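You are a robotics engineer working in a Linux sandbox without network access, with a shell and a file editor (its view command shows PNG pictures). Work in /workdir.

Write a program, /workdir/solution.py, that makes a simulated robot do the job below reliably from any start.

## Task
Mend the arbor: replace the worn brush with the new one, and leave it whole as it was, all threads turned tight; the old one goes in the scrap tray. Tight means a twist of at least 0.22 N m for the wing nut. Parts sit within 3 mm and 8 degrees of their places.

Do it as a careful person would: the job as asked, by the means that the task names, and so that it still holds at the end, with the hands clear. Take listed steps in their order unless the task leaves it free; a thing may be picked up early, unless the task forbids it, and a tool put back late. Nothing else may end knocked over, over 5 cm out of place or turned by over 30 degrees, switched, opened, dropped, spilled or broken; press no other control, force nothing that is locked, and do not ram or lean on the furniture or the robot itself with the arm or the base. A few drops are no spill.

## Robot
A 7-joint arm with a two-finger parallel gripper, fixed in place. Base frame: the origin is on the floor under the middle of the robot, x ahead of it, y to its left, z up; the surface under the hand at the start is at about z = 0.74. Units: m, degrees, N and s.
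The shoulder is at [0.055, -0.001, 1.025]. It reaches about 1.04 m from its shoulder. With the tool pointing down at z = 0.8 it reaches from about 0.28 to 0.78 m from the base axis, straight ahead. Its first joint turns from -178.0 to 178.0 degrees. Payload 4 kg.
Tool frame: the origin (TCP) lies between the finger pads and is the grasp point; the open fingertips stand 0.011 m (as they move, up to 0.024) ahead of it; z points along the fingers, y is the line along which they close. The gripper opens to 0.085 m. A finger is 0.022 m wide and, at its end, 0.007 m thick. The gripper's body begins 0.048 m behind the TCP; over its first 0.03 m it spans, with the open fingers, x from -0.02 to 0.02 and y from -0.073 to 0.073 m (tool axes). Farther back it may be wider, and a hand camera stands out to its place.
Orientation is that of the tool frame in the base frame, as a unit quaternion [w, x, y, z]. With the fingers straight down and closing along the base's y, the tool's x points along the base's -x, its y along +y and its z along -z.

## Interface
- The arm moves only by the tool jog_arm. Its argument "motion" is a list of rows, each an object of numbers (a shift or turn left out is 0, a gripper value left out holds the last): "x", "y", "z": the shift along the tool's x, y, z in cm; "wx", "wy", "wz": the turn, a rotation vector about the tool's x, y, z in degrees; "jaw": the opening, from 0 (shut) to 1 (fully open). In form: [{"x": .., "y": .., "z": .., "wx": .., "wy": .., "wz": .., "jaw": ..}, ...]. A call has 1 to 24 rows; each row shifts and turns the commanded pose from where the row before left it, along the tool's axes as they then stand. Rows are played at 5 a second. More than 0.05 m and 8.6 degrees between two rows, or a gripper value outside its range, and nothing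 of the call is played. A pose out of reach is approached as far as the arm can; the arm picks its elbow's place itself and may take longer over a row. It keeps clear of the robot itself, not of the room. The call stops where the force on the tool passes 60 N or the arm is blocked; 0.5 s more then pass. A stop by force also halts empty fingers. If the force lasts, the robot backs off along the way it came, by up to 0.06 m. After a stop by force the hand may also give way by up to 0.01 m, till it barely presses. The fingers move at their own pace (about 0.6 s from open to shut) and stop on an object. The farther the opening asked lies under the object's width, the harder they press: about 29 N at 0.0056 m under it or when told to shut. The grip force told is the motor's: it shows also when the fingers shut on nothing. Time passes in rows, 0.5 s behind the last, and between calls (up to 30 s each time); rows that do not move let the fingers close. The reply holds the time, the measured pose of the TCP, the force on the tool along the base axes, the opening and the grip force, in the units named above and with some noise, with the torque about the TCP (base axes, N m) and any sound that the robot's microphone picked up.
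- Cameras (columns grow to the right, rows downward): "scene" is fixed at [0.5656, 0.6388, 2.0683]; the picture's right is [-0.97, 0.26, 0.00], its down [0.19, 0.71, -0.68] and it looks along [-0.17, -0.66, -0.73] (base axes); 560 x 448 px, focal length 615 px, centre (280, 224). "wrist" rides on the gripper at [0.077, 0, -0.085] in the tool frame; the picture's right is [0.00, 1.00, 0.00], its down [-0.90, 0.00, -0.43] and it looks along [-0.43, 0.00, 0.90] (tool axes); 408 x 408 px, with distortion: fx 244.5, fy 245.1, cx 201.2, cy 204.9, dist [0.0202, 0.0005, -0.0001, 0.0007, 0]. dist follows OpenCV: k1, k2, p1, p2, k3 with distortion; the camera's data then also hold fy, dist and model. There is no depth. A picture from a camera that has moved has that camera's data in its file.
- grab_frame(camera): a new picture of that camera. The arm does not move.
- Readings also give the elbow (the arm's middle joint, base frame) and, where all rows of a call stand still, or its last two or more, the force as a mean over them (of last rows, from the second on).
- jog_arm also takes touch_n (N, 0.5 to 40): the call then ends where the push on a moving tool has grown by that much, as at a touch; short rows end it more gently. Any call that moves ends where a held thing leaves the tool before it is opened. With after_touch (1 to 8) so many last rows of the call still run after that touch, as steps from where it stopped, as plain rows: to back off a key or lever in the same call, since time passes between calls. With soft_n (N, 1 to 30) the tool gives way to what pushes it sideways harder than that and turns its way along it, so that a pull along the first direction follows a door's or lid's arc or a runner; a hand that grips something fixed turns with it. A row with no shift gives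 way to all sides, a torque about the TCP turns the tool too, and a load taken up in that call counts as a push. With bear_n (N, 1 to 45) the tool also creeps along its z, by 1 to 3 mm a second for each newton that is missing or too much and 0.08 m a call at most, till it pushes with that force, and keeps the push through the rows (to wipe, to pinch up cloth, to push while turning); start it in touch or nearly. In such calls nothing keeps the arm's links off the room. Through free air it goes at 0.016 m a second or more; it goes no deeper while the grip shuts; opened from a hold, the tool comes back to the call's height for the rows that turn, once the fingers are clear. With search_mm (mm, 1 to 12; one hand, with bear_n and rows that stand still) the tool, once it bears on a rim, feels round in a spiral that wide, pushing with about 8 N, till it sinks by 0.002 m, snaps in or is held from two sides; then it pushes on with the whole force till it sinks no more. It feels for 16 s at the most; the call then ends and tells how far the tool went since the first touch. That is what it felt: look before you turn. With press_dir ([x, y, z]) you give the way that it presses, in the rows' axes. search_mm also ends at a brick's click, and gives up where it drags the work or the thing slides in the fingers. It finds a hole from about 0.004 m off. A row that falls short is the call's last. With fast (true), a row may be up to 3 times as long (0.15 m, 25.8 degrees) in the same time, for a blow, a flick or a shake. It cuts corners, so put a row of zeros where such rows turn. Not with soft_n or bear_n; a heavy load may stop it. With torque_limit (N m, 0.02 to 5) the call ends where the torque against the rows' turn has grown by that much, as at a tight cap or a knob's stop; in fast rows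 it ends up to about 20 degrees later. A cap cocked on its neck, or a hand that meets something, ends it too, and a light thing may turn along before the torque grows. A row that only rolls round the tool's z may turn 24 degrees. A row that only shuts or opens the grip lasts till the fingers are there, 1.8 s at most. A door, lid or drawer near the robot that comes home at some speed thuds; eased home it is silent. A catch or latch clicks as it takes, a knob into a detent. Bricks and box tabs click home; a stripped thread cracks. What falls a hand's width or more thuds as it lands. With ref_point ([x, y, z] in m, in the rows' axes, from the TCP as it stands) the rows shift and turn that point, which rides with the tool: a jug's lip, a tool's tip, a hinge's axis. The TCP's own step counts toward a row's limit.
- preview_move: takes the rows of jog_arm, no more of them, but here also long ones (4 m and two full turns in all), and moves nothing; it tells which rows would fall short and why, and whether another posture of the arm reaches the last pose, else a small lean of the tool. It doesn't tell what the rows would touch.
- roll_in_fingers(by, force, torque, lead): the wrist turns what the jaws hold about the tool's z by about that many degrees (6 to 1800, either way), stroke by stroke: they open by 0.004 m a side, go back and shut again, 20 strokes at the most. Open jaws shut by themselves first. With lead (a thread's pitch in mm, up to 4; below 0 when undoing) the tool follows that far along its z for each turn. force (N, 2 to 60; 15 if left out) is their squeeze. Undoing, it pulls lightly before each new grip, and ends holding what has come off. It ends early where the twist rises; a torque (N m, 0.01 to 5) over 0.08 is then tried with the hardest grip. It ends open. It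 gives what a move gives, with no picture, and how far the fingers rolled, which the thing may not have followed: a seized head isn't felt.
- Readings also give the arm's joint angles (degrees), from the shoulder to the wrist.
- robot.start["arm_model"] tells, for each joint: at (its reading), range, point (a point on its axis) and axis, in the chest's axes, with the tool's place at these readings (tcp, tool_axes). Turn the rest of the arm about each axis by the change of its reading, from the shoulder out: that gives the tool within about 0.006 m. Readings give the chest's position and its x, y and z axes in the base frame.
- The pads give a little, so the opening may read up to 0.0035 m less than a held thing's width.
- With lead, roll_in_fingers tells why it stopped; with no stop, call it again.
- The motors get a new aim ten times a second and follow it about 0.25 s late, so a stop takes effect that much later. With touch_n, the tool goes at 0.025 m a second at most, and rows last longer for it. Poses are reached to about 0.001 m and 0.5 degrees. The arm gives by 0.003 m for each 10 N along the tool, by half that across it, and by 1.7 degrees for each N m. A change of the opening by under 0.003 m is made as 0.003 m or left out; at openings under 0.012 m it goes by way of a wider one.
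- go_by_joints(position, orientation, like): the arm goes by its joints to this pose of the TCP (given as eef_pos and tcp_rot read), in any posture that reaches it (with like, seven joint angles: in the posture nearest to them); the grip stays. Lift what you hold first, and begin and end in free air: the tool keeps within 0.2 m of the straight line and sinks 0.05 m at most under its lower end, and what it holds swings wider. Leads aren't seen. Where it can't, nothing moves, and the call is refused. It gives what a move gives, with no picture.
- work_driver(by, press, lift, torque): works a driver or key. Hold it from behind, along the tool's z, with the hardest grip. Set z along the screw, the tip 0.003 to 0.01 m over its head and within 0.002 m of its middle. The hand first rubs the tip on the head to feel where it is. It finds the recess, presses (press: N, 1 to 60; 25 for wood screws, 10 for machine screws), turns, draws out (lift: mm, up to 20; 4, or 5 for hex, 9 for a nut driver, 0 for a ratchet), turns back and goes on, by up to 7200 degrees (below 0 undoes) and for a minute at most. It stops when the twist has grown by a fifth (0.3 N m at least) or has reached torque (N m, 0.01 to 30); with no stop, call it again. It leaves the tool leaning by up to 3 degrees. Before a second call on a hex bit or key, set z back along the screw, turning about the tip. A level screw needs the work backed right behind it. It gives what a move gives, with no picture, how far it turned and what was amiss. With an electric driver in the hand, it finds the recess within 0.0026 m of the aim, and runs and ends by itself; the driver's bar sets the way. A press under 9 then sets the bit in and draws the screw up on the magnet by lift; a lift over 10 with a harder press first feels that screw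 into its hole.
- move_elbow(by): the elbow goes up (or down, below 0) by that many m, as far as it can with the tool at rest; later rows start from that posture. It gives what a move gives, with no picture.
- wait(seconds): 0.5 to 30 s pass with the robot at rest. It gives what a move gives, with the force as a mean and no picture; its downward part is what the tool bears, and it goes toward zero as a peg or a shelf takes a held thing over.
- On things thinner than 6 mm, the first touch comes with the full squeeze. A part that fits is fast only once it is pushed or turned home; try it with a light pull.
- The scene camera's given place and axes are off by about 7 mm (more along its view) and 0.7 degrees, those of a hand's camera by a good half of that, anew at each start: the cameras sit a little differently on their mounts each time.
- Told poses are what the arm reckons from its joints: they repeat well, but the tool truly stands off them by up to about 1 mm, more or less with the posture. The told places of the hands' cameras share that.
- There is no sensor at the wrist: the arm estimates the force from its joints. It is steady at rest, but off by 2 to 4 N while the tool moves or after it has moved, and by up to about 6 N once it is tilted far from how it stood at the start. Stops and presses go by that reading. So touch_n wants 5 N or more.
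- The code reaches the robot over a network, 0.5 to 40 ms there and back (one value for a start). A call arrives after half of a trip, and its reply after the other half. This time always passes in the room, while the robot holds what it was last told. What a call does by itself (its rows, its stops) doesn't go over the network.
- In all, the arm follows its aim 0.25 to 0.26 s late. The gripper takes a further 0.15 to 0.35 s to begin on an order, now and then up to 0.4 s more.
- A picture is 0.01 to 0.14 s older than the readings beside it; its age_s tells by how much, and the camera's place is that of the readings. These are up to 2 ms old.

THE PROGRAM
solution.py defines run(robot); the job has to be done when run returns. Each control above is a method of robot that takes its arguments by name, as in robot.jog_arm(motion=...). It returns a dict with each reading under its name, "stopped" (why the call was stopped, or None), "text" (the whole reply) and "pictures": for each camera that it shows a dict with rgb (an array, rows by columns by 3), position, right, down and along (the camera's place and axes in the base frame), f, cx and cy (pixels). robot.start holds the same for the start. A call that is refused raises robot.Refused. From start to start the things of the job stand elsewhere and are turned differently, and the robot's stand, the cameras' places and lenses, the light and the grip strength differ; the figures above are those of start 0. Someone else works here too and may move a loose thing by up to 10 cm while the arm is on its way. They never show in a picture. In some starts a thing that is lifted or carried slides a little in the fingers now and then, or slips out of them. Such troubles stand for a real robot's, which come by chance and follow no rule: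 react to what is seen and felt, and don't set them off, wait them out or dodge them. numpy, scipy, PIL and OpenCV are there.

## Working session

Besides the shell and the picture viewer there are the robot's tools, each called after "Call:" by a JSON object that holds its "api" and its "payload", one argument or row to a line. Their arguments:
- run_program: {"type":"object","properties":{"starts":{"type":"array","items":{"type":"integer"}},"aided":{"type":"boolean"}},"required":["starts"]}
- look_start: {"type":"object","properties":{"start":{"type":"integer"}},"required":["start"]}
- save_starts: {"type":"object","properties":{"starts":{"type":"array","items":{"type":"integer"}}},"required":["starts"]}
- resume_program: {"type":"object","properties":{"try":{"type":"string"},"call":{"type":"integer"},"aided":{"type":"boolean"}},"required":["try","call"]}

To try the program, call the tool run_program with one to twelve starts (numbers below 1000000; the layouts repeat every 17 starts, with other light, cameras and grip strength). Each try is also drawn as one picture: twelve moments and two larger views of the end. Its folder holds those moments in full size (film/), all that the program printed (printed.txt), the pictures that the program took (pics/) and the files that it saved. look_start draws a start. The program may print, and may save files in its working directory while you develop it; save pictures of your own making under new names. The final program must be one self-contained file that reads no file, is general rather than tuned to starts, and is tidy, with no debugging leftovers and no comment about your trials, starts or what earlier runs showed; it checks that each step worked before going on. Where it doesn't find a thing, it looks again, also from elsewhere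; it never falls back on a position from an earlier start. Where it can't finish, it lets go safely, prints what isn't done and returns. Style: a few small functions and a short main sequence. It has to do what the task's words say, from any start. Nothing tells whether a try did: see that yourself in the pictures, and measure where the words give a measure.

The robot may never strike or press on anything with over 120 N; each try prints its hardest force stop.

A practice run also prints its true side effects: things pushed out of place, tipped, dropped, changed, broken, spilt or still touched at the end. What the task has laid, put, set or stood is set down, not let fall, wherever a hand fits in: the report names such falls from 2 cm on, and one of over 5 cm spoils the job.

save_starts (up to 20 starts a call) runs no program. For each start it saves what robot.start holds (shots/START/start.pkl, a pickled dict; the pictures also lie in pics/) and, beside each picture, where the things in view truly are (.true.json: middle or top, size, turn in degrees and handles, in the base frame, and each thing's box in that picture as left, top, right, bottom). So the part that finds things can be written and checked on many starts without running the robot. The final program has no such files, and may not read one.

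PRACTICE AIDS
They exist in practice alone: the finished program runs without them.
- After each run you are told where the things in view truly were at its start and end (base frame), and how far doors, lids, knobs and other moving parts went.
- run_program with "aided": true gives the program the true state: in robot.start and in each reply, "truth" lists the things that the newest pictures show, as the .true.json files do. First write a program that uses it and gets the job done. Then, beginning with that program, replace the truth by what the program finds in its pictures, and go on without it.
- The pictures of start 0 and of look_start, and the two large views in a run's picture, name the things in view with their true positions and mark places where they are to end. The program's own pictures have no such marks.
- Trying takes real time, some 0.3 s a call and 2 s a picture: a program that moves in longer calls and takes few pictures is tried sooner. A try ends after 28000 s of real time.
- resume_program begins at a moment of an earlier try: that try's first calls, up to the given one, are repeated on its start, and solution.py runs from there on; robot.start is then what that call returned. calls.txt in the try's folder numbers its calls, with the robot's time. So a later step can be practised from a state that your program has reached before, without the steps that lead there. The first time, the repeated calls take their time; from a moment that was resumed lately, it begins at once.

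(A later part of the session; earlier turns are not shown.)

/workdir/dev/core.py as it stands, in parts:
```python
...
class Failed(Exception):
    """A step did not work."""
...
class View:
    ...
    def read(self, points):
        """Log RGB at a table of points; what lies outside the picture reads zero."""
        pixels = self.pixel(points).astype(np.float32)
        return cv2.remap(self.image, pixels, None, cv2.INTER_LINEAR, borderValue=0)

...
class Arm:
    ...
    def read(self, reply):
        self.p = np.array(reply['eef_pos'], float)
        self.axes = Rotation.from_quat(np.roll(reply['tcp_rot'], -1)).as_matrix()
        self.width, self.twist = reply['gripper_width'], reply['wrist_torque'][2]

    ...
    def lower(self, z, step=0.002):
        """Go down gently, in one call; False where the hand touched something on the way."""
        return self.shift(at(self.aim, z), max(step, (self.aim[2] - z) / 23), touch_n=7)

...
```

```bash
cd /workdir && sed -n 340,700p dev/core.py
```

```text
        like = [float(angle), 15, 0, 75, 0, 90, 0]
        self.read(self.robot.go_by_joints(position=p.tolist(), orientation=orientation, like=like))
        self.aim, self.aim_axes = p, axes

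    def look(self):
        """A picture from the hand's camera, once the arm has come to rest."""
        self.read(self.robot.wait(seconds=0.5))
        if np.linalg.norm(self.p - self.aim) > 0.002:
            self.aim, self.aim_axes = self.p, self.axes
        return View(self.robot.grab_frame(camera='wrist')['pictures']['wrist'], self.mount)

    def surveys(self, place):
        """Pictures from high over the place, then from over its left and its right."""
        self.rise()
        for swing in 0, 25, -25, 50, -50:
            radius = np.clip(apart(place, SHOULDER) - 0.13, 0.4, 0.55)
            self.travel(polar(azimuth(place) + swing, radius, TABLE + 0.34), lean=25)
            yield self.look()

    def views(self, place):
        """A picture from right over the place, then the surveys."""
        self.rise()
        self.travel(polar(azimuth(place), max(apart(place, SHOULDER) - 0.05, 0.3), CARRY + 0.03))
        yield self.look()
        yield from self.surveys(place)


# The job

def opening(part):
    """Wide enough to pass the part; round the nut, wide enough to roll past its wings."""
    return 0.053 if part is NUT else part.width + 0.013


def find_arbor(arm):
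    """Find the vise, then the nut on it, and calibrate the hand's camera on the nut."""
    vise = patch(View(arm.robot.start['pictures']['scene']), 'green', TABLE + 0.03)
    place = vise[0] if vise else polar(azimuth(arm.p) / 2, 0.55, TABLE)
    arm.unfold(azimuth(place))
    for survey in arm.surveys(place):
        vise = patch(survey, 'green', TABLE + 0.03)
        foot = vise and locate(survey, WASHER, at(vise[0], WASHER.seat), 0.06)
        if foot is None:
            continue
        views, feet = [], []
        for height, turn in (0.12, 180), (0.06, 270), (0.024, 225), (0.024, 135), (0.06, 90):
            arm.travel(at(feet[0] if feet else foot, NUT.seat + height), turn)
            views.append(arm.look())
            feet.append(locate(views[-1], NUT, at(foot, NUT.seat), 0.02))
            if feet[-1] is None:
                break
        else:
            arm.mount, arbor = calibrate(views, feet)
            return arbor
        arm.rise()
    raise Failed('the arbor is not in sight')


class Bench:
    """What is known of the things on the table, and the steps that are done with them."""

    def __init__(self, arm):
        self.arm, self.load, self.spots = arm, None, []
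        self.arbor = self.tray = None
        self.places, self.tried = {}, []

    def explore(self):
        self.arbor = find_arbor(self.arm)
        self.places = {part: at(self.arbor, part.seat) for part in (BACKING, WORN, BRASS, WASHER, NUT)}
        self.places[NEW] = at(self.arbor, BOARD)

    def on_arbor(self, foot):
        return foot[2] > JAWS and apart(foot, self.arbor) < 0.004

    def sight(self, part, seated=False):
        """A picture from over the part, and the part's foot in it. Follows the vise if that has been moved."""
        before = self.places[part]
        for _ in range(4):
            last = self.places[part]
            for view in self.arm.views(last):
                foot = search(view, part, last, seated)
                if foot is not None:
                    break
            else:
                break
            self.places[part] = foot
            if apart(foot, last) < 0.03:
                if self.on_arbor(before) and foot[2] == before[2] and not self.on_arbor(foot):
                    self.arbor = foot
                return view, foot
        raise Failed(f'the {part.name} is not in sight')

    def approach(self, part):
        """Bring the open hand close over the part and return its foot, measured in two pictures."""
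        arm = self.arm
        far, rough = self.sight(part)
        turn = wing_turn(far, rough) if part is NUT else 180 if rough[2] > JAWS else free_turn(far, rough, self.tried)
        arm.travel(at(rough, CARRY), turn, opening=opening(part))
        if not arm.travel(rough + UP * 0.07, turn, step=0.005, touch_n=10):
            self.tried.append(turn)
            raise Failed(f'something is in the way over the {part.name}')
        near = arm.look()
        foot = locate(near, part, rough, 0.012)
        if foot is None:
            raise Failed(f'the {part.name} has moved')
        parallax = near.slope(foot) - far.slope(rough)
        z = foot[2] + (rough - foot) @ parallax / (parallax @ parallax)
        floor = min(TABLE, BOARD, part.seat, key=lambda floor: abs(floor - z))
        if abs(z - floor) < (0.006 if z < JAWS else 0.0035 if part is NUT else 0.01):
            z = floor
        foot = foot + near.slope(foot) * (z - foot[2])
        self.places[part] = at(self.arbor if self.on_arbor(foot) else foot, z)
        return self.places[part]

    def straddle(self, part, foot):
        """Lower the open fingers round the part."""
        arm = self.arm
        p = foot - arm.aim_axes[:, 2] * part.depth + UP * 0.03 * abs(arm.aim_axes[2, 1])
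        arm.shift(p + UP * 0.025)
        if not arm.lower(p[2]) or arm.p[2] > p[2] + 0.0015:
            self.tried.append(arm.turn())
            raise Failed(f'a finger met something beside the {part.name}')
        seen = locate(arm.look(), part, foot, 0.008)
        if seen is None or apart(seen, foot) > 0.004:
            raise Failed(f'the {part.name} has moved')

    def check_hold(self, part):
        if abs(self.arm.width - part.width) > 0.004:
            raise Failed(f'the {part.name} is not in the fingers')

    def squeeze(self, part):
        self.arm.grip(0)
        self.check_hold(part)

    def pick(self, part, foot):
        arm = self.arm
        self.straddle(part, foot)
        self.tried.append(arm.turn())
        self.squeeze(part)
        if part is NUT and self.on_arbor(foot):
            self.unscrew()
        if not arm.shift(arm.aim + UP * 0.045, 0.005, touch_n=20):
            raise Failed(f'the {part.name} did not come along')
        self.load, self.tried = part, []
        arm.rise()
        self.check_hold(part)

    def release(self, part, foot, tolerance):
        """Let go of the part and see that it stays where it was put."""
        arm = self.arm
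        self.check_hold(part)
        self.load, self.places[part] = None, foot
        arm.grip(opening(part))
        arm.rise(foot[2] + 0.07)
        seen = locate(arm.look(), part, foot, 0.015)
        if seen is None or apart(seen, foot) > tolerance:
            raise Failed(f'the {part.name} is not where it was put')

    def set_down(self, part, spot, turn):
        arm, z = self.arm, spot[2] + part.depth
        arm.rise()
        arm.travel(at(spot, CARRY), turn)
        arm.travel(at(spot, z + 0.04), turn)
        if not arm.lower(z + 0.012, 0.005) or not arm.lower(z - 0.008) and arm.p[2] > z + 0.011:
            raise Failed(f'something is in the way under the {part.name}')
        self.release(part, spot, 0.012)

    def put_aside(self, part):
        self.spots.append(self.spots.pop(0))
        self.set_down(part, *self.spots[-1])

    def sight_tray(self):
        """Find the tray afresh; returns the turn of the hand that sets the fingers along its long side."""
        for view in self.arm.views(self.tray):
            tray = patch(view, 'red', TABLE + 0.03)
            if tray and np.abs(tray[1] - [0.115, 0.151]).max() < 0.015:
                self.tray = at(tray[0], TABLE + 0.004)
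                return (tray[2] - azimuth(self.tray)) % 180 + 90
        raise Failed('the scrap tray is not in sight')

    def in_tray(self, foot):
        return foot[2] <= BOARD and apart(foot, self.tray) < 0.05

    def put_in_tray(self, part):
        turn = self.sight_tray()
        self.set_down(part, self.tray, turn)
        self.sight_tray()
        if not self.in_tray(self.places[part]):
            raise Failed('the scrap tray has moved')

    def put_on_arbor(self, part):
        """Slide the part down to its seat; the nut is given its first half turn."""
        arm = self.arm
        self.sight({NEW: BACKING, BRASS: NEW, WASHER: BRASS, NUT: WASHER}[part], seated=True)
        seat = at(self.arbor, LEAD_IN if part is NUT else part.seat)
        arm.travel(at(seat, TIP + part.depth + 0.015))
        expected = arm.p + arm.axes[:, 2] * part.depth
        foot = locate(arm.look(), part, expected, 0.008)
        offset = ((expected if foot is None else foot) - arm.p) @ arm.axes
        if part is NUT:
            arm.roll(90, arm.aim)
        p, slack = seat - arm.aim_axes @ offset, 0.002 if part is NUT else 0.007
        arm.shift(at(p, arm.aim[2]))
        arm.lower(p[2] - 0.01)
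        for _ in range(2):
            self.check_hold(part)
            if arm.p[2] > p[2] + slack:
                arm.follow([(arm.aim, arm.aim_axes)] * 2, bear_n=8, search_mm=4)
                arm.lower(p[2] - 0.01)
        if not -0.006 < arm.p[2] - p[2] < slack:
            raise Failed(f'the {part.name} did not go on the arbor')
        if part is NUT:
            self.load, self.places[NUT] = None, seat
            arm.roll(-180, self.arbor, PITCH)
        self.release(part, seat, 0.003)

    def unscrew(self):
        """Undo the gripped nut by half turns until it follows a light pull."""
        arm = self.arm
        for _ in range(20):
            arm.roll(270 - arm.turn(), self.arbor, PITCH)
            if arm.aim[2] - NUT.depth > LEAD_IN - 0.0022:
                z, p = arm.p[2], arm.aim
                arm.shift(p + UP * 0.003)
                if arm.p[2] > z + 0.0017:
                    return
                arm.shift(p)
            arm.grip(opening(NUT))
            arm.roll(-180, self.arbor)
            self.squeeze(NUT)
        raise Failed('the wing nut does not come off')

    def screw(self):
        """Turn the nut down by half turns until the wrist's twist and its lag both show it tight."""
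        arm, free = self.arm, [0.0]
        foot = self.approach(NUT)
        if not self.on_arbor(foot):
            raise Failed('the wing nut is not on the arbor')
        self.straddle(NUT, at(foot, min(foot[2], LEAD_IN)))
        for _ in range(20):
            self.squeeze(NUT)
            pitch = PITCH if arm.aim[2] - NUT.depth > NUT.seat else 0.0
            if arm.roll(90 - arm.turn(), self.arbor, pitch, torque_limit=0.45):
                free.append(arm.twist)
            else:
                while arm.turn() > 80:
                    arm.roll(-4, self.arbor)
                    if arm.twist - np.median(free) > 0.6 and arm.lag() > 1.1:
                        return self.release(NUT, at(self.arbor, NUT.seat), 0.002)
            arm.grip(opening(NUT))
            arm.roll(180, self.arbor)
        raise Failed('the wing nut does not get tight')

    def let_go(self):
        """Empty the hand safely and raise it."""
        arm, part = self.arm, self.load
        if part and abs(arm.width - part.width) < 0.004:
            self.put_aside(part)
        elif part:
            self.load, self.places[part] = None, at(arm.p, TABLE)
        if arm.shut:
            arm.grip(float(np.clip(arm.width + 0.013, opening(NUT), 0.085)))
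        arm.rise()

    def survey(self):
        """Look for free places on the table and for the tray."""
        for view in self.arm.surveys(self.arbor):
            tray = patch(view, 'red', TABLE + 0.03)
            self.spots, self.tray = free_spots(view, self.arbor), tray[0] if tray else self.tray
            if self.spots and self.tray is not None:
                return
        raise Failed('the scrap tray or a free place on the table is not in sight')

    def transfer(self, part, put, arrived):
        """Pick the part up and put it; after a mishap, look for it and try again unless it has arrived."""
        self.survey()
        for attempts_left in reversed(range(8)):
            try:
                self.let_go()
                foot = self.approach(part)
                if not arrived(foot):
                    self.pick(part, foot)
                    put(part)
                return
            except Failed as mishap:
                print(f'{mishap}; {attempts_left} attempts left')
        raise Failed(f'the {part.name} could not be moved')

    def lay_aside(self, part):
        self.transfer(part, self.put_aside, lambda foot: foot[2] == TABLE and apart(foot, SHOULDER) < 0.68)

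    def scrap(self, part):
        self.transfer(part, self.put_in_tray, self.in_tray)

    def mount(self, part):
        self.transfer(part, self.put_on_arbor,
                      lambda foot: self.on_arbor(foot) and (part is NUT or foot[2] == part.seat))

    def fasten(self, nut):
        """Put the nut on and tighten it; where that fails, take it off and begin again."""
        for attempts_left in reversed(range(3)):
            self.mount(nut)
            try:
                return self.screw()
            except Failed as mishap:
                print(f'{mishap}; {attempts_left} attempts left')
            if attempts_left:
                self.let_go()
                self.lay_aside(nut)
        raise Failed('the wing nut could not be tightened')


def run(robot):
    bench = Bench(Arm(robot))
    # The new brush may lie askew on its board, so it is first laid flat on the table.
    steps = [(bench.lay_aside, NEW), (bench.lay_aside, NUT), (bench.lay_aside, WASHER), (bench.lay_aside, BRASS),
             (bench.scrap, WORN), (bench.mount, NEW), (bench.mount, BRASS), (bench.mount, WASHER), (bench.fasten, NUT)]
    try:
        bench.explore()
        while steps:
            step, part = steps[0]
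            step(part)
            steps.pop(0)
        print('The new brush is on the arbor, the wing nut is tight and the worn brush is in the scrap tray.')
    except (Failed, robot.Refused) as reason:
        print(f'Stopped: {reason}. Not done:', ', '.join(f'{step.__name__} {part.name}' for step, part in steps))
    try:
        bench.let_go()
        bench.arm.rise(TABLE + 0.3)
    except Failed as reason:
        print(f'The hand is not clear: {reason}.')
```

```bash
cd /workdir && python3 - <<'EOF'
s=open('dev/core.py').read()
old="""        if not arm.lower(z + 0.012, 0.005) or not arm.lower(z - 0.008) and arm.p[2] > z + 0.011:
            raise Failed(f'something is in the way under the {part.name}')
"""
new="""        if arm.lower(z + 0.012, 0.005):
            arm.lower(z - 0.008)
        if arm.p[2] > z + 0.011:
            raise Failed(f'something is in the way under the {part.name}')
"""
assert old in s
open('dev/core.py','w').write(s.replace(old,new))
EOF
python3 -c "import ast;ast.parse(open('dev/core.py').read())" && cp dev/core.py solution.py && ls
```

```text
dev
m.png
m1.png
ov.py
ov_scene0.png
ov_scene1.png
ov_wrist0.png
ov_wrist1.png
pics
runs
shots
solution.py
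start0
```

Call:
{"api": "run_program", "payload": {
  "starts": [102,103,104,105,106,107,108,109,110,111,112,113]
}}

```text
start 102: the program ran to its end; ended at 657 s after 415 calls; force stops 0; side effects: none; picture: runs/022_start102/film.png
truly, at the start (base frame, m): arbor vise middle [0.399, -0.517, 0.804], turned -98.0 degrees; new brush middle [0.515, -0.287, 0.755], turned -153.0 degrees; brass brush middle [0.4, -0.509, 0.846], turned -98.0 degrees; clamp washer middle [0.4, -0.509, 0.855], turned -98.0 degrees; wing nut middle [0.4, -0.509, 0.868], turned -98.0 degrees; worn brush middle [0.4, -0.509, 0.834], turned -98.0 degrees; scrap tray top [0.144, -0.613, 0.744], turned -150.0 degrees
truly, at the end (base frame, m): arbor vise middle [0.399, -0.517, 0.804], turned -98.0 degrees; new brush middle [0.4, -0.509, 0.834], turned -107.0 degrees; brass brush middle [0.4, -0.509, 0.846], turned -91.0 degrees; clamp washer middle [0.401, -0.509, 0.855], turned -94.0 degrees; wing nut middle [0.4, -0.509, 0.868], turned -31.0 degrees; worn brush middle [0.143, -0.614, 0.75], turned -102.0 degrees; scrap tray top [0.144, -0.613, 0.744], turned -150.0 degrees; leaflet middle [0.542, -0.662, 0.873], turned -135.0 degrees; peg board middle [0.529, -0.328, 0.752], turned -139.0 degrees; scrap tray middle [0.144, -0.613, 0.757], turned -150.0 degrees
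The new brush is on the arbor, the wing nut is tight and the worn brush is in the scrap tray.

start 103: the program ran to its end; ended at 636 s after 411 calls; force stops 0; side effects: none; picture: runs/022_start103/film.png
truly, at the start (base frame, m): arbor vise middle [0.393, -0.533, 0.804], turned -160.0 degrees; new brush middle [0.387, -0.31, 0.755], turned 11.0 degrees; brass brush middle [0.4, -0.53, 0.846], turned -160.0 degrees; clamp washer middle [0.4, -0.53, 0.855], turned -160.0 degrees; wing nut middle [0.4, -0.53, 0.868], turned -160.0 degrees; worn brush middle [0.4, -0.53, 0.834], turned -160.0 degrees; scrap tray top [0.156, -0.645, 0.744], turned -150.0 degrees; scrap tray middle [0.156, -0.645, 0.757], turned -150.0 degrees
truly, at the end (base frame, m): arbor vise middle [0.393, -0.533, 0.804], turned -160.0 degrees; new brush middle [0.4, -0.531, 0.834], turned -13.0 degrees; brass brush middle [0.4, -0.531, 0.846], turned -138.0 degrees; clamp washer middle [0.4, -0.531, 0.855], turned -139.0 degrees; wing nut middle [0.4, -0.531, 0.868], turned -153.0 degrees; worn brush middle [0.157, -0.645, 0.75], turned -162.0 degrees; scrap tray top [0.156, -0.645, 0.744], turned -150.0 degrees; leaflet middle [0.611, -0.589, 0.873], turned -135.0 degrees; peg board middle [0.519, -0.331, 0.752], turned -141.0 degrees; scrap tray middle [0.156, -0.645, 0.757], turned -150.0 degrees
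The new brush is on the arbor, the wing nut is tight and the worn brush is in the scrap tray.

start 104: the program ran to its end; ended at 642 s after 420 calls; force stops 0; side effects: none; picture: runs/022_start104/film.png
truly, at the start (base frame, m): arbor vise middle [0.198, -0.373, 0.804], turned -106.0 degrees; new brush middle [0.505, -0.269, 0.755], turned 93.0 degrees; brass brush middle [0.2, -0.365, 0.846], turned -106.0 degrees; clamp washer middle [0.2, -0.365, 0.855], turned -106.0 degrees; wing nut middle [0.2, -0.365, 0.868], turned -106.0 degrees; worn brush middle [0.2, -0.365, 0.834], turned -106.0 degrees; scrap tray top [0.26, -0.555, 0.744], turned -118.0 degrees
truly, at the end (base frame, m): arbor vise middle [0.198, -0.373, 0.804], turned -106.0 degrees; new brush middle [0.2, -0.365, 0.834], turned 66.0 degrees; brass brush middle [0.2, -0.365, 0.846], turned -116.0 degrees; clamp washer middle [0.2, -0.364, 0.855], turned -21.0 degrees; wing nut middle [0.2, -0.365, 0.868], turned 15.0 degrees; worn brush middle [0.259, -0.555, 0.75], turned -65.0 degrees; scrap tray top [0.26, -0.555, 0.744], turned -118.0 degrees; scrap tray middle [0.26, -0.555, 0.757], turned -118.0 degrees
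the clamp washer has moved; 7 attempts left
The new brush is on the arbor, the wing nut is tight and the worn brush is in the scrap tray.

start 105: the program ran to its end; ended at 712 s after 458 calls; force stops 0; side effects: none; picture: runs/022_start105/film.png
truly, at the start (base frame, m): arbor vise middle [0.255, -0.451, 0.804], turned -127.0 degrees; new brush middle [0.46, -0.326, 0.755], turned 102.0 degrees; brass brush middle [0.26, -0.445, 0.846], turned -127.0 degrees; clamp washer middle [0.26, -0.445, 0.855], turned -127.0 degrees; wing nut middle [0.26, -0.445, 0.868], turned -127.0 degrees; worn brush middle [0.26, -0.445, 0.834], turned -127.0 degrees; scrap tray top [0.114, -0.611, 0.744], turned -120.0 degrees; scrap tray middle [0.114, -0.611, 0.757], turned -120.0 degrees
truly, at the end (base frame, m): arbor vise middle [0.255, -0.451, 0.804], turned -127.0 degrees; new brush middle [0.26, -0.445, 0.834], turned 132.0 degrees; brass brush middle [0.26, -0.445, 0.846], turned -123.0 degrees; clamp washer middle [0.26, -0.445, 0.855], turned -128.0 degrees; wing nut middle [0.26, -0.445, 0.868], turned -25.0 degrees; worn brush middle [0.114, -0.61, 0.75], turned -91.0 degrees; scrap tray top [0.114, -0.611, 0.744], turned -120.0 degrees; scrap tray middle [0.114, -0.611, 0.757], turned -120.0 degrees; peg board middle [0.496, -0.348, 0.752], turned -131.0 degrees; leaflet middle [0.497, -0.677, 0.873], turned -134.0 degrees
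the arm was stopped in row 4: the held thing left the tool; the commanded pose is now the measured one; 7 attempts left
the new brush has moved; 6 attempts left
the arm was stopped in row 1: the held thing left the tool; the commanded pose is now the measured one; 5 attempts left
The new brush is on the arbor, the wing nut is tight and the worn brush is in the scrap tray.

start 106: the program ran to its end; ended at 631 s after 411 calls; force stops 0; side effects: none; picture: runs/022_start106/film.png
truly, at the start (base frame, m): arbor vise middle [0.272, -0.406, 0.804], turned -145.0 degrees; new brush middle [0.559, -0.298, 0.755], turned 40.0 degrees; brass brush middle [0.279, -0.401, 0.846], turned -145.0 degrees; clamp washer middle [0.279, -0.401, 0.855], turned -145.0 degrees; wing nut middle [0.279, -0.401, 0.868], turned -145.0 degrees; worn brush middle [0.279, -0.401, 0.834], turned -145.0 degrees; scrap tray top [0.197, -0.636, 0.744], turned -148.0 degrees
truly, at the end (base frame, m): arbor vise middle [0.272, -0.406, 0.804], turned -145.0 degrees; new brush middle [0.279, -0.402, 0.834], turned 106.0 degrees; brass brush middle [0.279, -0.401, 0.846], turned -141.0 degrees; clamp washer middle [0.279, -0.402, 0.855], turned -102.0 degrees; wing nut middle [0.279, -0.401, 0.868], turned -9.0 degrees; worn brush middle [0.196, -0.636, 0.75], turned -142.0 degrees; scrap tray top [0.197, -0.636, 0.744], turned -148.0 degrees; scrap tray middle [0.197, -0.636, 0.757], turned -148.0 degrees; peg board middle [0.568, -0.341, 0.752], turned -140.0 degrees
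The new brush is on the arbor, the wing nut is tight and the worn brush is in the scrap tray.

start 107: the program ran to its end; ended at 641 s after 412 calls; force stops 0; side effects: none; picture: runs/022_start107/film.png
truly, at the start (base frame, m): arbor vise middle [0.723, -0.05, 0.804], turned -103.0 degrees; new brush middle [0.762, 0.202, 0.755], turned 151.0 degrees; brass brush middle [0.725, -0.042, 0.846], turned -103.0 degrees; clamp washer middle [0.725, -0.042, 0.855], turned -103.0 degrees; wing nut middle [0.725, -0.042, 0.868], turned -103.0 degrees; worn brush middle [0.725, -0.042, 0.834], turned -103.0 degrees; scrap tray top [0.67, -0.281, 0.744], turned -86.0 degrees
truly, at the end (base frame, m): arbor vise middle [0.724, -0.05, 0.804], turned -103.0 degrees; new brush middle [0.726, -0.043, 0.834], turned 80.0 degrees; brass brush middle [0.726, -0.043, 0.846], turned -93.0 degrees; clamp washer middle [0.726, -0.042, 0.855], turned -22.0 degrees; wing nut middle [0.725, -0.042, 0.868], turned -109.0 degrees; worn brush middle [0.67, -0.282, 0.75], turned -95.0 degrees; scrap tray top [0.67, -0.281, 0.744], turned -86.0 degrees; leaflet middle [0.952, -0.024, 0.873], turned -90.0 degrees; scrap tray middle [0.67, -0.281, 0.757], turned -86.0 degrees; peg board middle [0.698, 0.202, 0.752], turned -101.0 degrees
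The new brush is on the arbor, the wing nut is tight and the worn brush is in the scrap tray.

start 108: the program ran to its end; ended at 684 s after 431 calls; force stops 0; side effects: none; picture: runs/022_start108/film.png
truly, at the start (base frame, m): arbor vise middle [0.575, -0.037, 0.804], turned -67.0 degrees; new brush middle [0.508, 0.2, 0.755], turned -42.0 degrees; brass brush middle [0.572, -0.03, 0.846], turned -67.0 degrees; clamp washer middle [0.572, -0.03, 0.855], turned -67.0 degrees; wing nut middle [0.572, -0.03, 0.868], turned -67.0 degrees; worn brush middle [0.572, -0.03, 0.834], turned -67.0 degrees; scrap tray top [0.479, -0.257, 0.744], turned -59.0 degrees; peg board middle [0.547, 0.2, 0.752], turned -94.0 degrees
truly, at the end (base frame, m): arbor vise middle [0.575, -0.037, 0.804], turned -67.0 degrees; new brush middle [0.572, -0.03, 0.834], turned -149.0 degrees; brass brush middle [0.572, -0.03, 0.846], turned -47.0 degrees; clamp washer middle [0.572, -0.029, 0.855], turned -56.0 degrees; wing nut middle [0.572, -0.03, 0.868], turned 47.0 degrees; worn brush middle [0.479, -0.259, 0.75], turned -32.0 degrees; scrap tray top [0.479, -0.257, 0.744], turned -59.0 degrees; leaflet middle [0.787, -0.144, 0.873], turned -89.0 degrees; peg board middle [0.547, 0.2, 0.752], turned -94.0 degrees; scrap tray middle [0.479, -0.257, 0.757], turned -59.0 degrees
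the arm was stopped in row 1: the held thing left the tool; the commanded pose is now the measured one; 7 attempts left
The new brush is on the arbor, the wing nut is tight and the worn brush is in the scrap tray.

start 109: the program ran to its end; ended at 630 s after 411 calls; force stops 0; side effects: none; picture: runs/022_start109/film.png
truly, at the start (base frame, m): arbor vise middle [0.371, -0.5, 0.804], turned -175.0 degrees; new brush middle [0.562, -0.319, 0.755], turned 79.0 degrees; brass brush middle [0.379, -0.499, 0.846], turned -175.0 degrees; clamp washer middle [0.379, -0.499, 0.855], turned -175.0 degrees; wing nut middle [0.379, -0.499, 0.868], turned -175.0 degrees; worn brush middle [0.379, -0.499, 0.834], turned -175.0 degrees; scrap tray top [0.176, -0.573, 0.744], turned -135.0 degrees
truly, at the end (base frame, m): arbor vise middle [0.371, -0.5, 0.804], turned -175.0 degrees; new brush middle [0.379, -0.499, 0.834], turned -126.0 degrees; brass brush middle [0.379, -0.499, 0.846], turned -179.0 degrees; clamp washer middle [0.379, -0.499, 0.855], turned 154.0 degrees; wing nut middle [0.379, -0.499, 0.868], turned 177.0 degrees; worn brush middle [0.174, -0.573, 0.75], turned -163.0 degrees; scrap tray top [0.176, -0.573, 0.744], turned -135.0 degrees; leaflet middle [0.542, -0.662, 0.873], turned -135.0 degrees; scrap tray middle [0.176, -0.573, 0.757], turned -135.0 degrees; peg board middle [0.552, -0.304, 0.752], turned -122.0 degrees
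The new brush is on the arbor, the wing nut is tight and the worn brush is in the scrap tray.

start 110: the program ran to its end; ended at 658 s after 415 calls; force stops 0; side effects: none; picture: runs/022_start110/film.png
truly, at the start (base frame, m): arbor vise middle [0.43, -0.413, 0.804], turned -121.0 degrees; new brush middle [0.625, -0.245, 0.755], turned 127.0 degrees; brass brush middle [0.435, -0.406, 0.846], turned -121.0 degrees; clamp washer middle [0.435, -0.406, 0.855], turned -121.0 degrees; wing nut middle [0.435, -0.406, 0.868], turned -121.0 degrees; worn brush middle [0.435, -0.406, 0.834], turned -121.0 degrees; scrap tray top [0.251, -0.536, 0.744], turned -137.0 degrees
truly, at the end (base frame, m): arbor vise middle [0.431, -0.413, 0.804], turned -120.0 degrees; new brush middle [0.435, -0.407, 0.834], turned 64.0 degrees; brass brush middle [0.435, -0.407, 0.846], turned -120.0 degrees; clamp washer middle [0.435, -0.406, 0.855], turned -130.0 degrees; wing nut middle [0.435, -0.406, 0.868], turned 19.0 degrees; worn brush middle [0.251, -0.536, 0.75], turned -121.0 degrees; scrap tray top [0.251, -0.536, 0.744], turned -137.0 degrees; scrap tray middle [0.251, -0.536, 0.757], turned -137.0 degrees; leaflet middle [0.614, -0.654, 0.873], turned -135.0 degrees; peg board middle [0.67, -0.261, 0.752], turned -141.0 degrees
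The new brush is on the arbor, the wing nut is tight and the worn brush is in the scrap tray.

start 111: the program ran to its end; ended at 656 s after 416 calls; force stops 0; side effects: none; picture: runs/022_start111/film.png
truly, at the start (base frame, m): arbor vise middle [0.408, -0.539, 0.804], turned -146.0 degrees; new brush middle [0.601, -0.397, 0.755], turned -158.0 degrees; brass brush middle [0.415, -0.534, 0.846], turned -146.0 degrees; clamp washer middle [0.415, -0.534, 0.855], turned -146.0 degrees; wing nut middle [0.415, -0.534, 0.868], turned -146.0 degrees; worn brush middle [0.415, -0.534, 0.834], turned -146.0 degrees; scrap tray top [0.264, -0.746, 0.744], turned -107.0 degrees
truly, at the end (base frame, m): arbor vise middle [0.408, -0.539, 0.804], turned -146.0 degrees; new brush middle [0.415, -0.535, 0.834], turned -122.0 degrees; brass brush middle [0.415, -0.535, 0.846], turned -157.0 degrees; clamp washer middle [0.415, -0.535, 0.855], turned -69.0 degrees; wing nut middle [0.415, -0.535, 0.868], turned -179.0 degrees; worn brush middle [0.263, -0.75, 0.75], turned -109.0 degrees; scrap tray top [0.264, -0.746, 0.744], turned -107.0 degrees; peg board middle [0.632, -0.443, 0.752], turned -134.0 degrees; scrap tray middle [0.264, -0.746, 0.757], turned -107.0 degrees; leaflet middle [0.691, -0.721, 0.873], turned -132.0 degrees
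The new brush is on the arbor, the wing nut is tight and the worn brush is in the scrap tray.

start 112: the program ran to its end; ended at 665 s after 414 calls; force stops 0; side effects: none; picture: runs/022_start112/film.png
truly, at the start (base frame, m): arbor vise middle [0.482, -0.406, 0.804], turned -91.0 degrees; new brush middle [0.704, -0.272, 0.755], turned 141.0 degrees; brass brush middle [0.482, -0.398, 0.846], turned -91.0 degrees; clamp washer middle [0.482, -0.398, 0.855], turned -91.0 degrees; wing nut middle [0.482, -0.398, 0.868], turned -91.0 degrees; worn brush middle [0.482, -0.398, 0.834], turned -91.0 degrees; scrap tray top [0.321, -0.603, 0.744], turned -131.0 degrees
truly, at the end (base frame, m): arbor vise middle [0.482, -0.406, 0.804], turned -91.0 degrees; new brush middle [0.482, -0.399, 0.834], turned -177.0 degrees; brass brush middle [0.482, -0.398, 0.846], turned 170.0 degrees; clamp washer middle [0.482, -0.398, 0.855], turned -120.0 degrees; wing nut middle [0.482, -0.398, 0.868], turned 37.0 degrees; worn brush middle [0.32, -0.604, 0.75], turned -89.0 degrees; scrap tray top [0.321, -0.603, 0.744], turned -131.0 degrees; leaflet middle [0.616, -0.7, 0.873], turned -125.0 degrees; scrap tray middle [0.321, -0.603, 0.757], turned -131.0 degrees; peg board middle [0.743, -0.27, 0.752], turned -130.0 degrees
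The new brush is on the arbor, the wing nut is tight and the worn brush is in the scrap tray.

start 113: the program ran to its end; ended at 650 s after 427 calls; force stops 0; side effects: none; picture: runs/022_start113/film.png
truly, at the start (base frame, m): arbor vise middle [0.436, -0.432, 0.804], turned -110.0 degrees; new brush middle [0.533, -0.248, 0.755], turned 121.0 degrees; brass brush middle [0.439, -0.425, 0.846], turned -110.0 degrees; clamp washer middle [0.439, -0.425, 0.855], turned -110.0 degrees; wing nut middle [0.439, -0.425, 0.868], turned -110.0 degrees; worn brush middle [0.439, -0.425, 0.834], turned -110.0 degrees; scrap tray top [0.266, -0.548, 0.744], turned -141.0 degrees; peg board middle [0.604, -0.235, 0.752], turned -144.0 degrees
truly, at the end (base frame, m): arbor vise middle [0.436, -0.432, 0.804], turned -110.0 degrees; new brush middle [0.439, -0.424, 0.834], turned 74.0 degrees; brass brush middle [0.439, -0.424, 0.846], turned -59.0 degrees; clamp washer middle [0.439, -0.424, 0.855], turned -93.0 degrees; wing nut middle [0.439, -0.425, 0.868], turned -170.0 degrees; worn brush middle [0.265, -0.548, 0.75], turned -108.0 degrees; scrap tray top [0.266, -0.548, 0.744], turned -141.0 degrees; leaflet middle [0.602, -0.592, 0.873], turned -137.0 degrees; scrap tray middle [0.266, -0.548, 0.757], turned -141.0 degrees; peg board middle [0.604, -0.235, 0.752], turned -144.0 degrees
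the clamp washer has moved; 7 attempts left
The new brush is on the arbor, the wing nut is tight and the worn brush is in the scrap tray.
```

View /workdir/runs/022_start105/film.png

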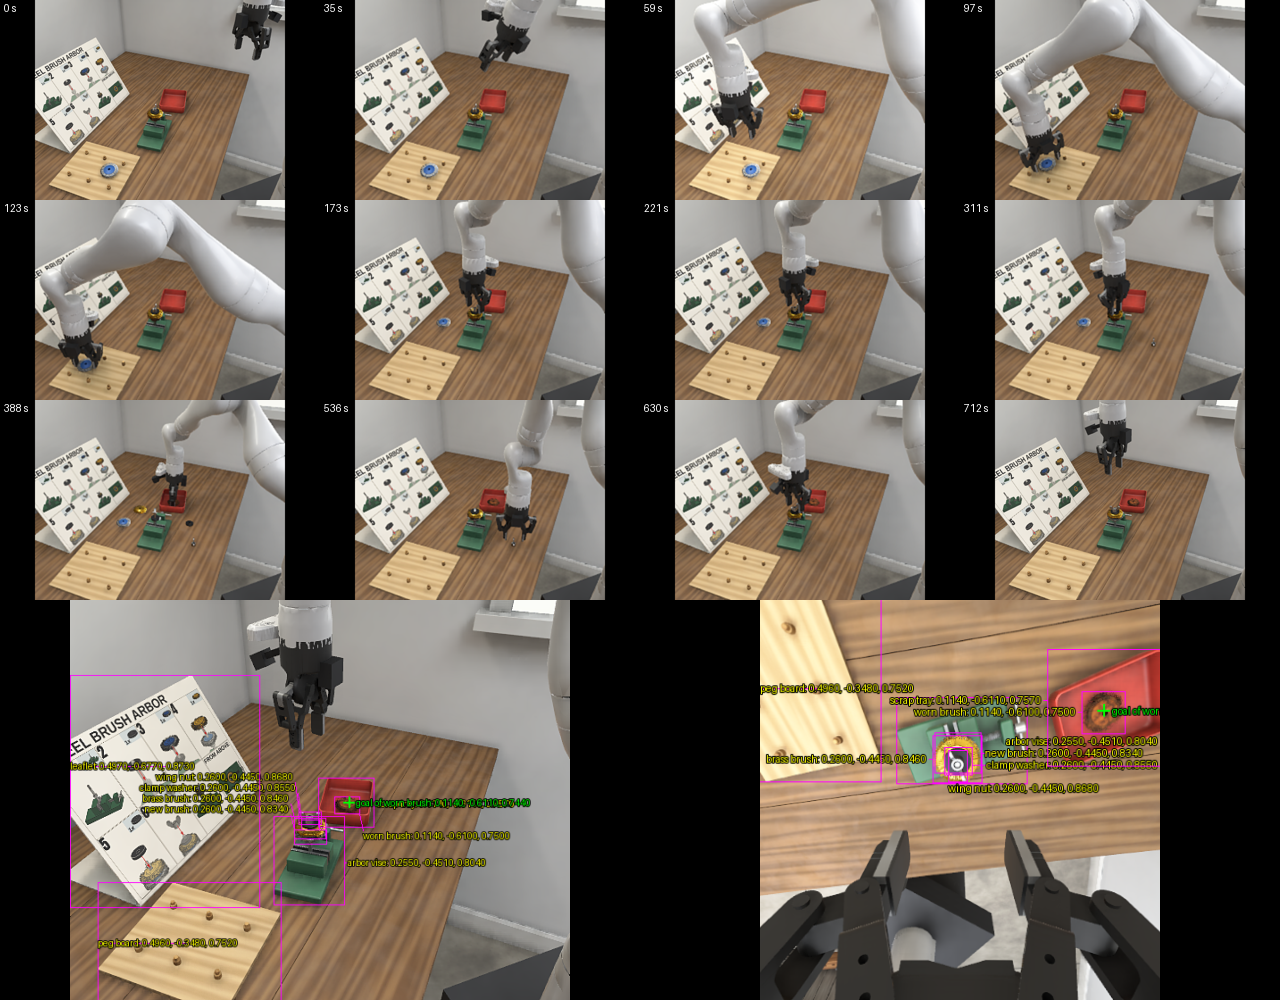

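```bash
cd /workdir && cmp dev/core.py solution.py && echo same && ls runs/022_start105 runs/022_start105/film && cat runs/022_start105/printed.txt && tail -25 runs/022_start105/calls.txt | cut -c1-260
```

```text
same
runs/022_start105:
calls.txt
film
film.png
pics
printed.txt
solution.py

runs/022_start105/film:
00_0s.png
01_35s.png
02_59s.png
03_97s.png
04_123s.png
05_173s.png
06_221s.png
07_311s.png
08_388s.png
09_536s.png
10_630s.png
11_712s.png
the arm was stopped in row 4: the held thing left the tool; the commanded pose is now the measured one; 7 attempts left
the new brush has moved; 6 attempts left
the arm was stopped in row 1: the held thing left the tool; the commanded pose is now the measured one; 5 attempts left
The new brush is on the arbor, the wing nut is tight and the worn brush is in the scrap tray.
434 665.5 s jog_arm
435 666.8 s jog_arm
436 670.3 s jog_arm
437 671.8 s jog_arm
438 675.3 s jog_arm
439 676.8 s jog_arm
440 680.3 s jog_arm
441 681.6 s jog_arm
442 685.1 s jog_arm
443 686.6 s jog_arm
444 690.1 s jog_arm
445 691.6 s jog_arm
446 696.7 s jog_arm
447 698.0 s jog_arm
448 701.5 s jog_arm
449 703.0 s jog_arm
450 704.9 s jog_arm
451 705.6 s jog_arm
452 706.3 s jog_arm
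453 707.0 s jog_arm
454 708.3 s jog_arm
455 709.2 s jog_arm
456 710.2 s wait
457 710.2 s grab_frame
458 711.7 s jog_arm
```

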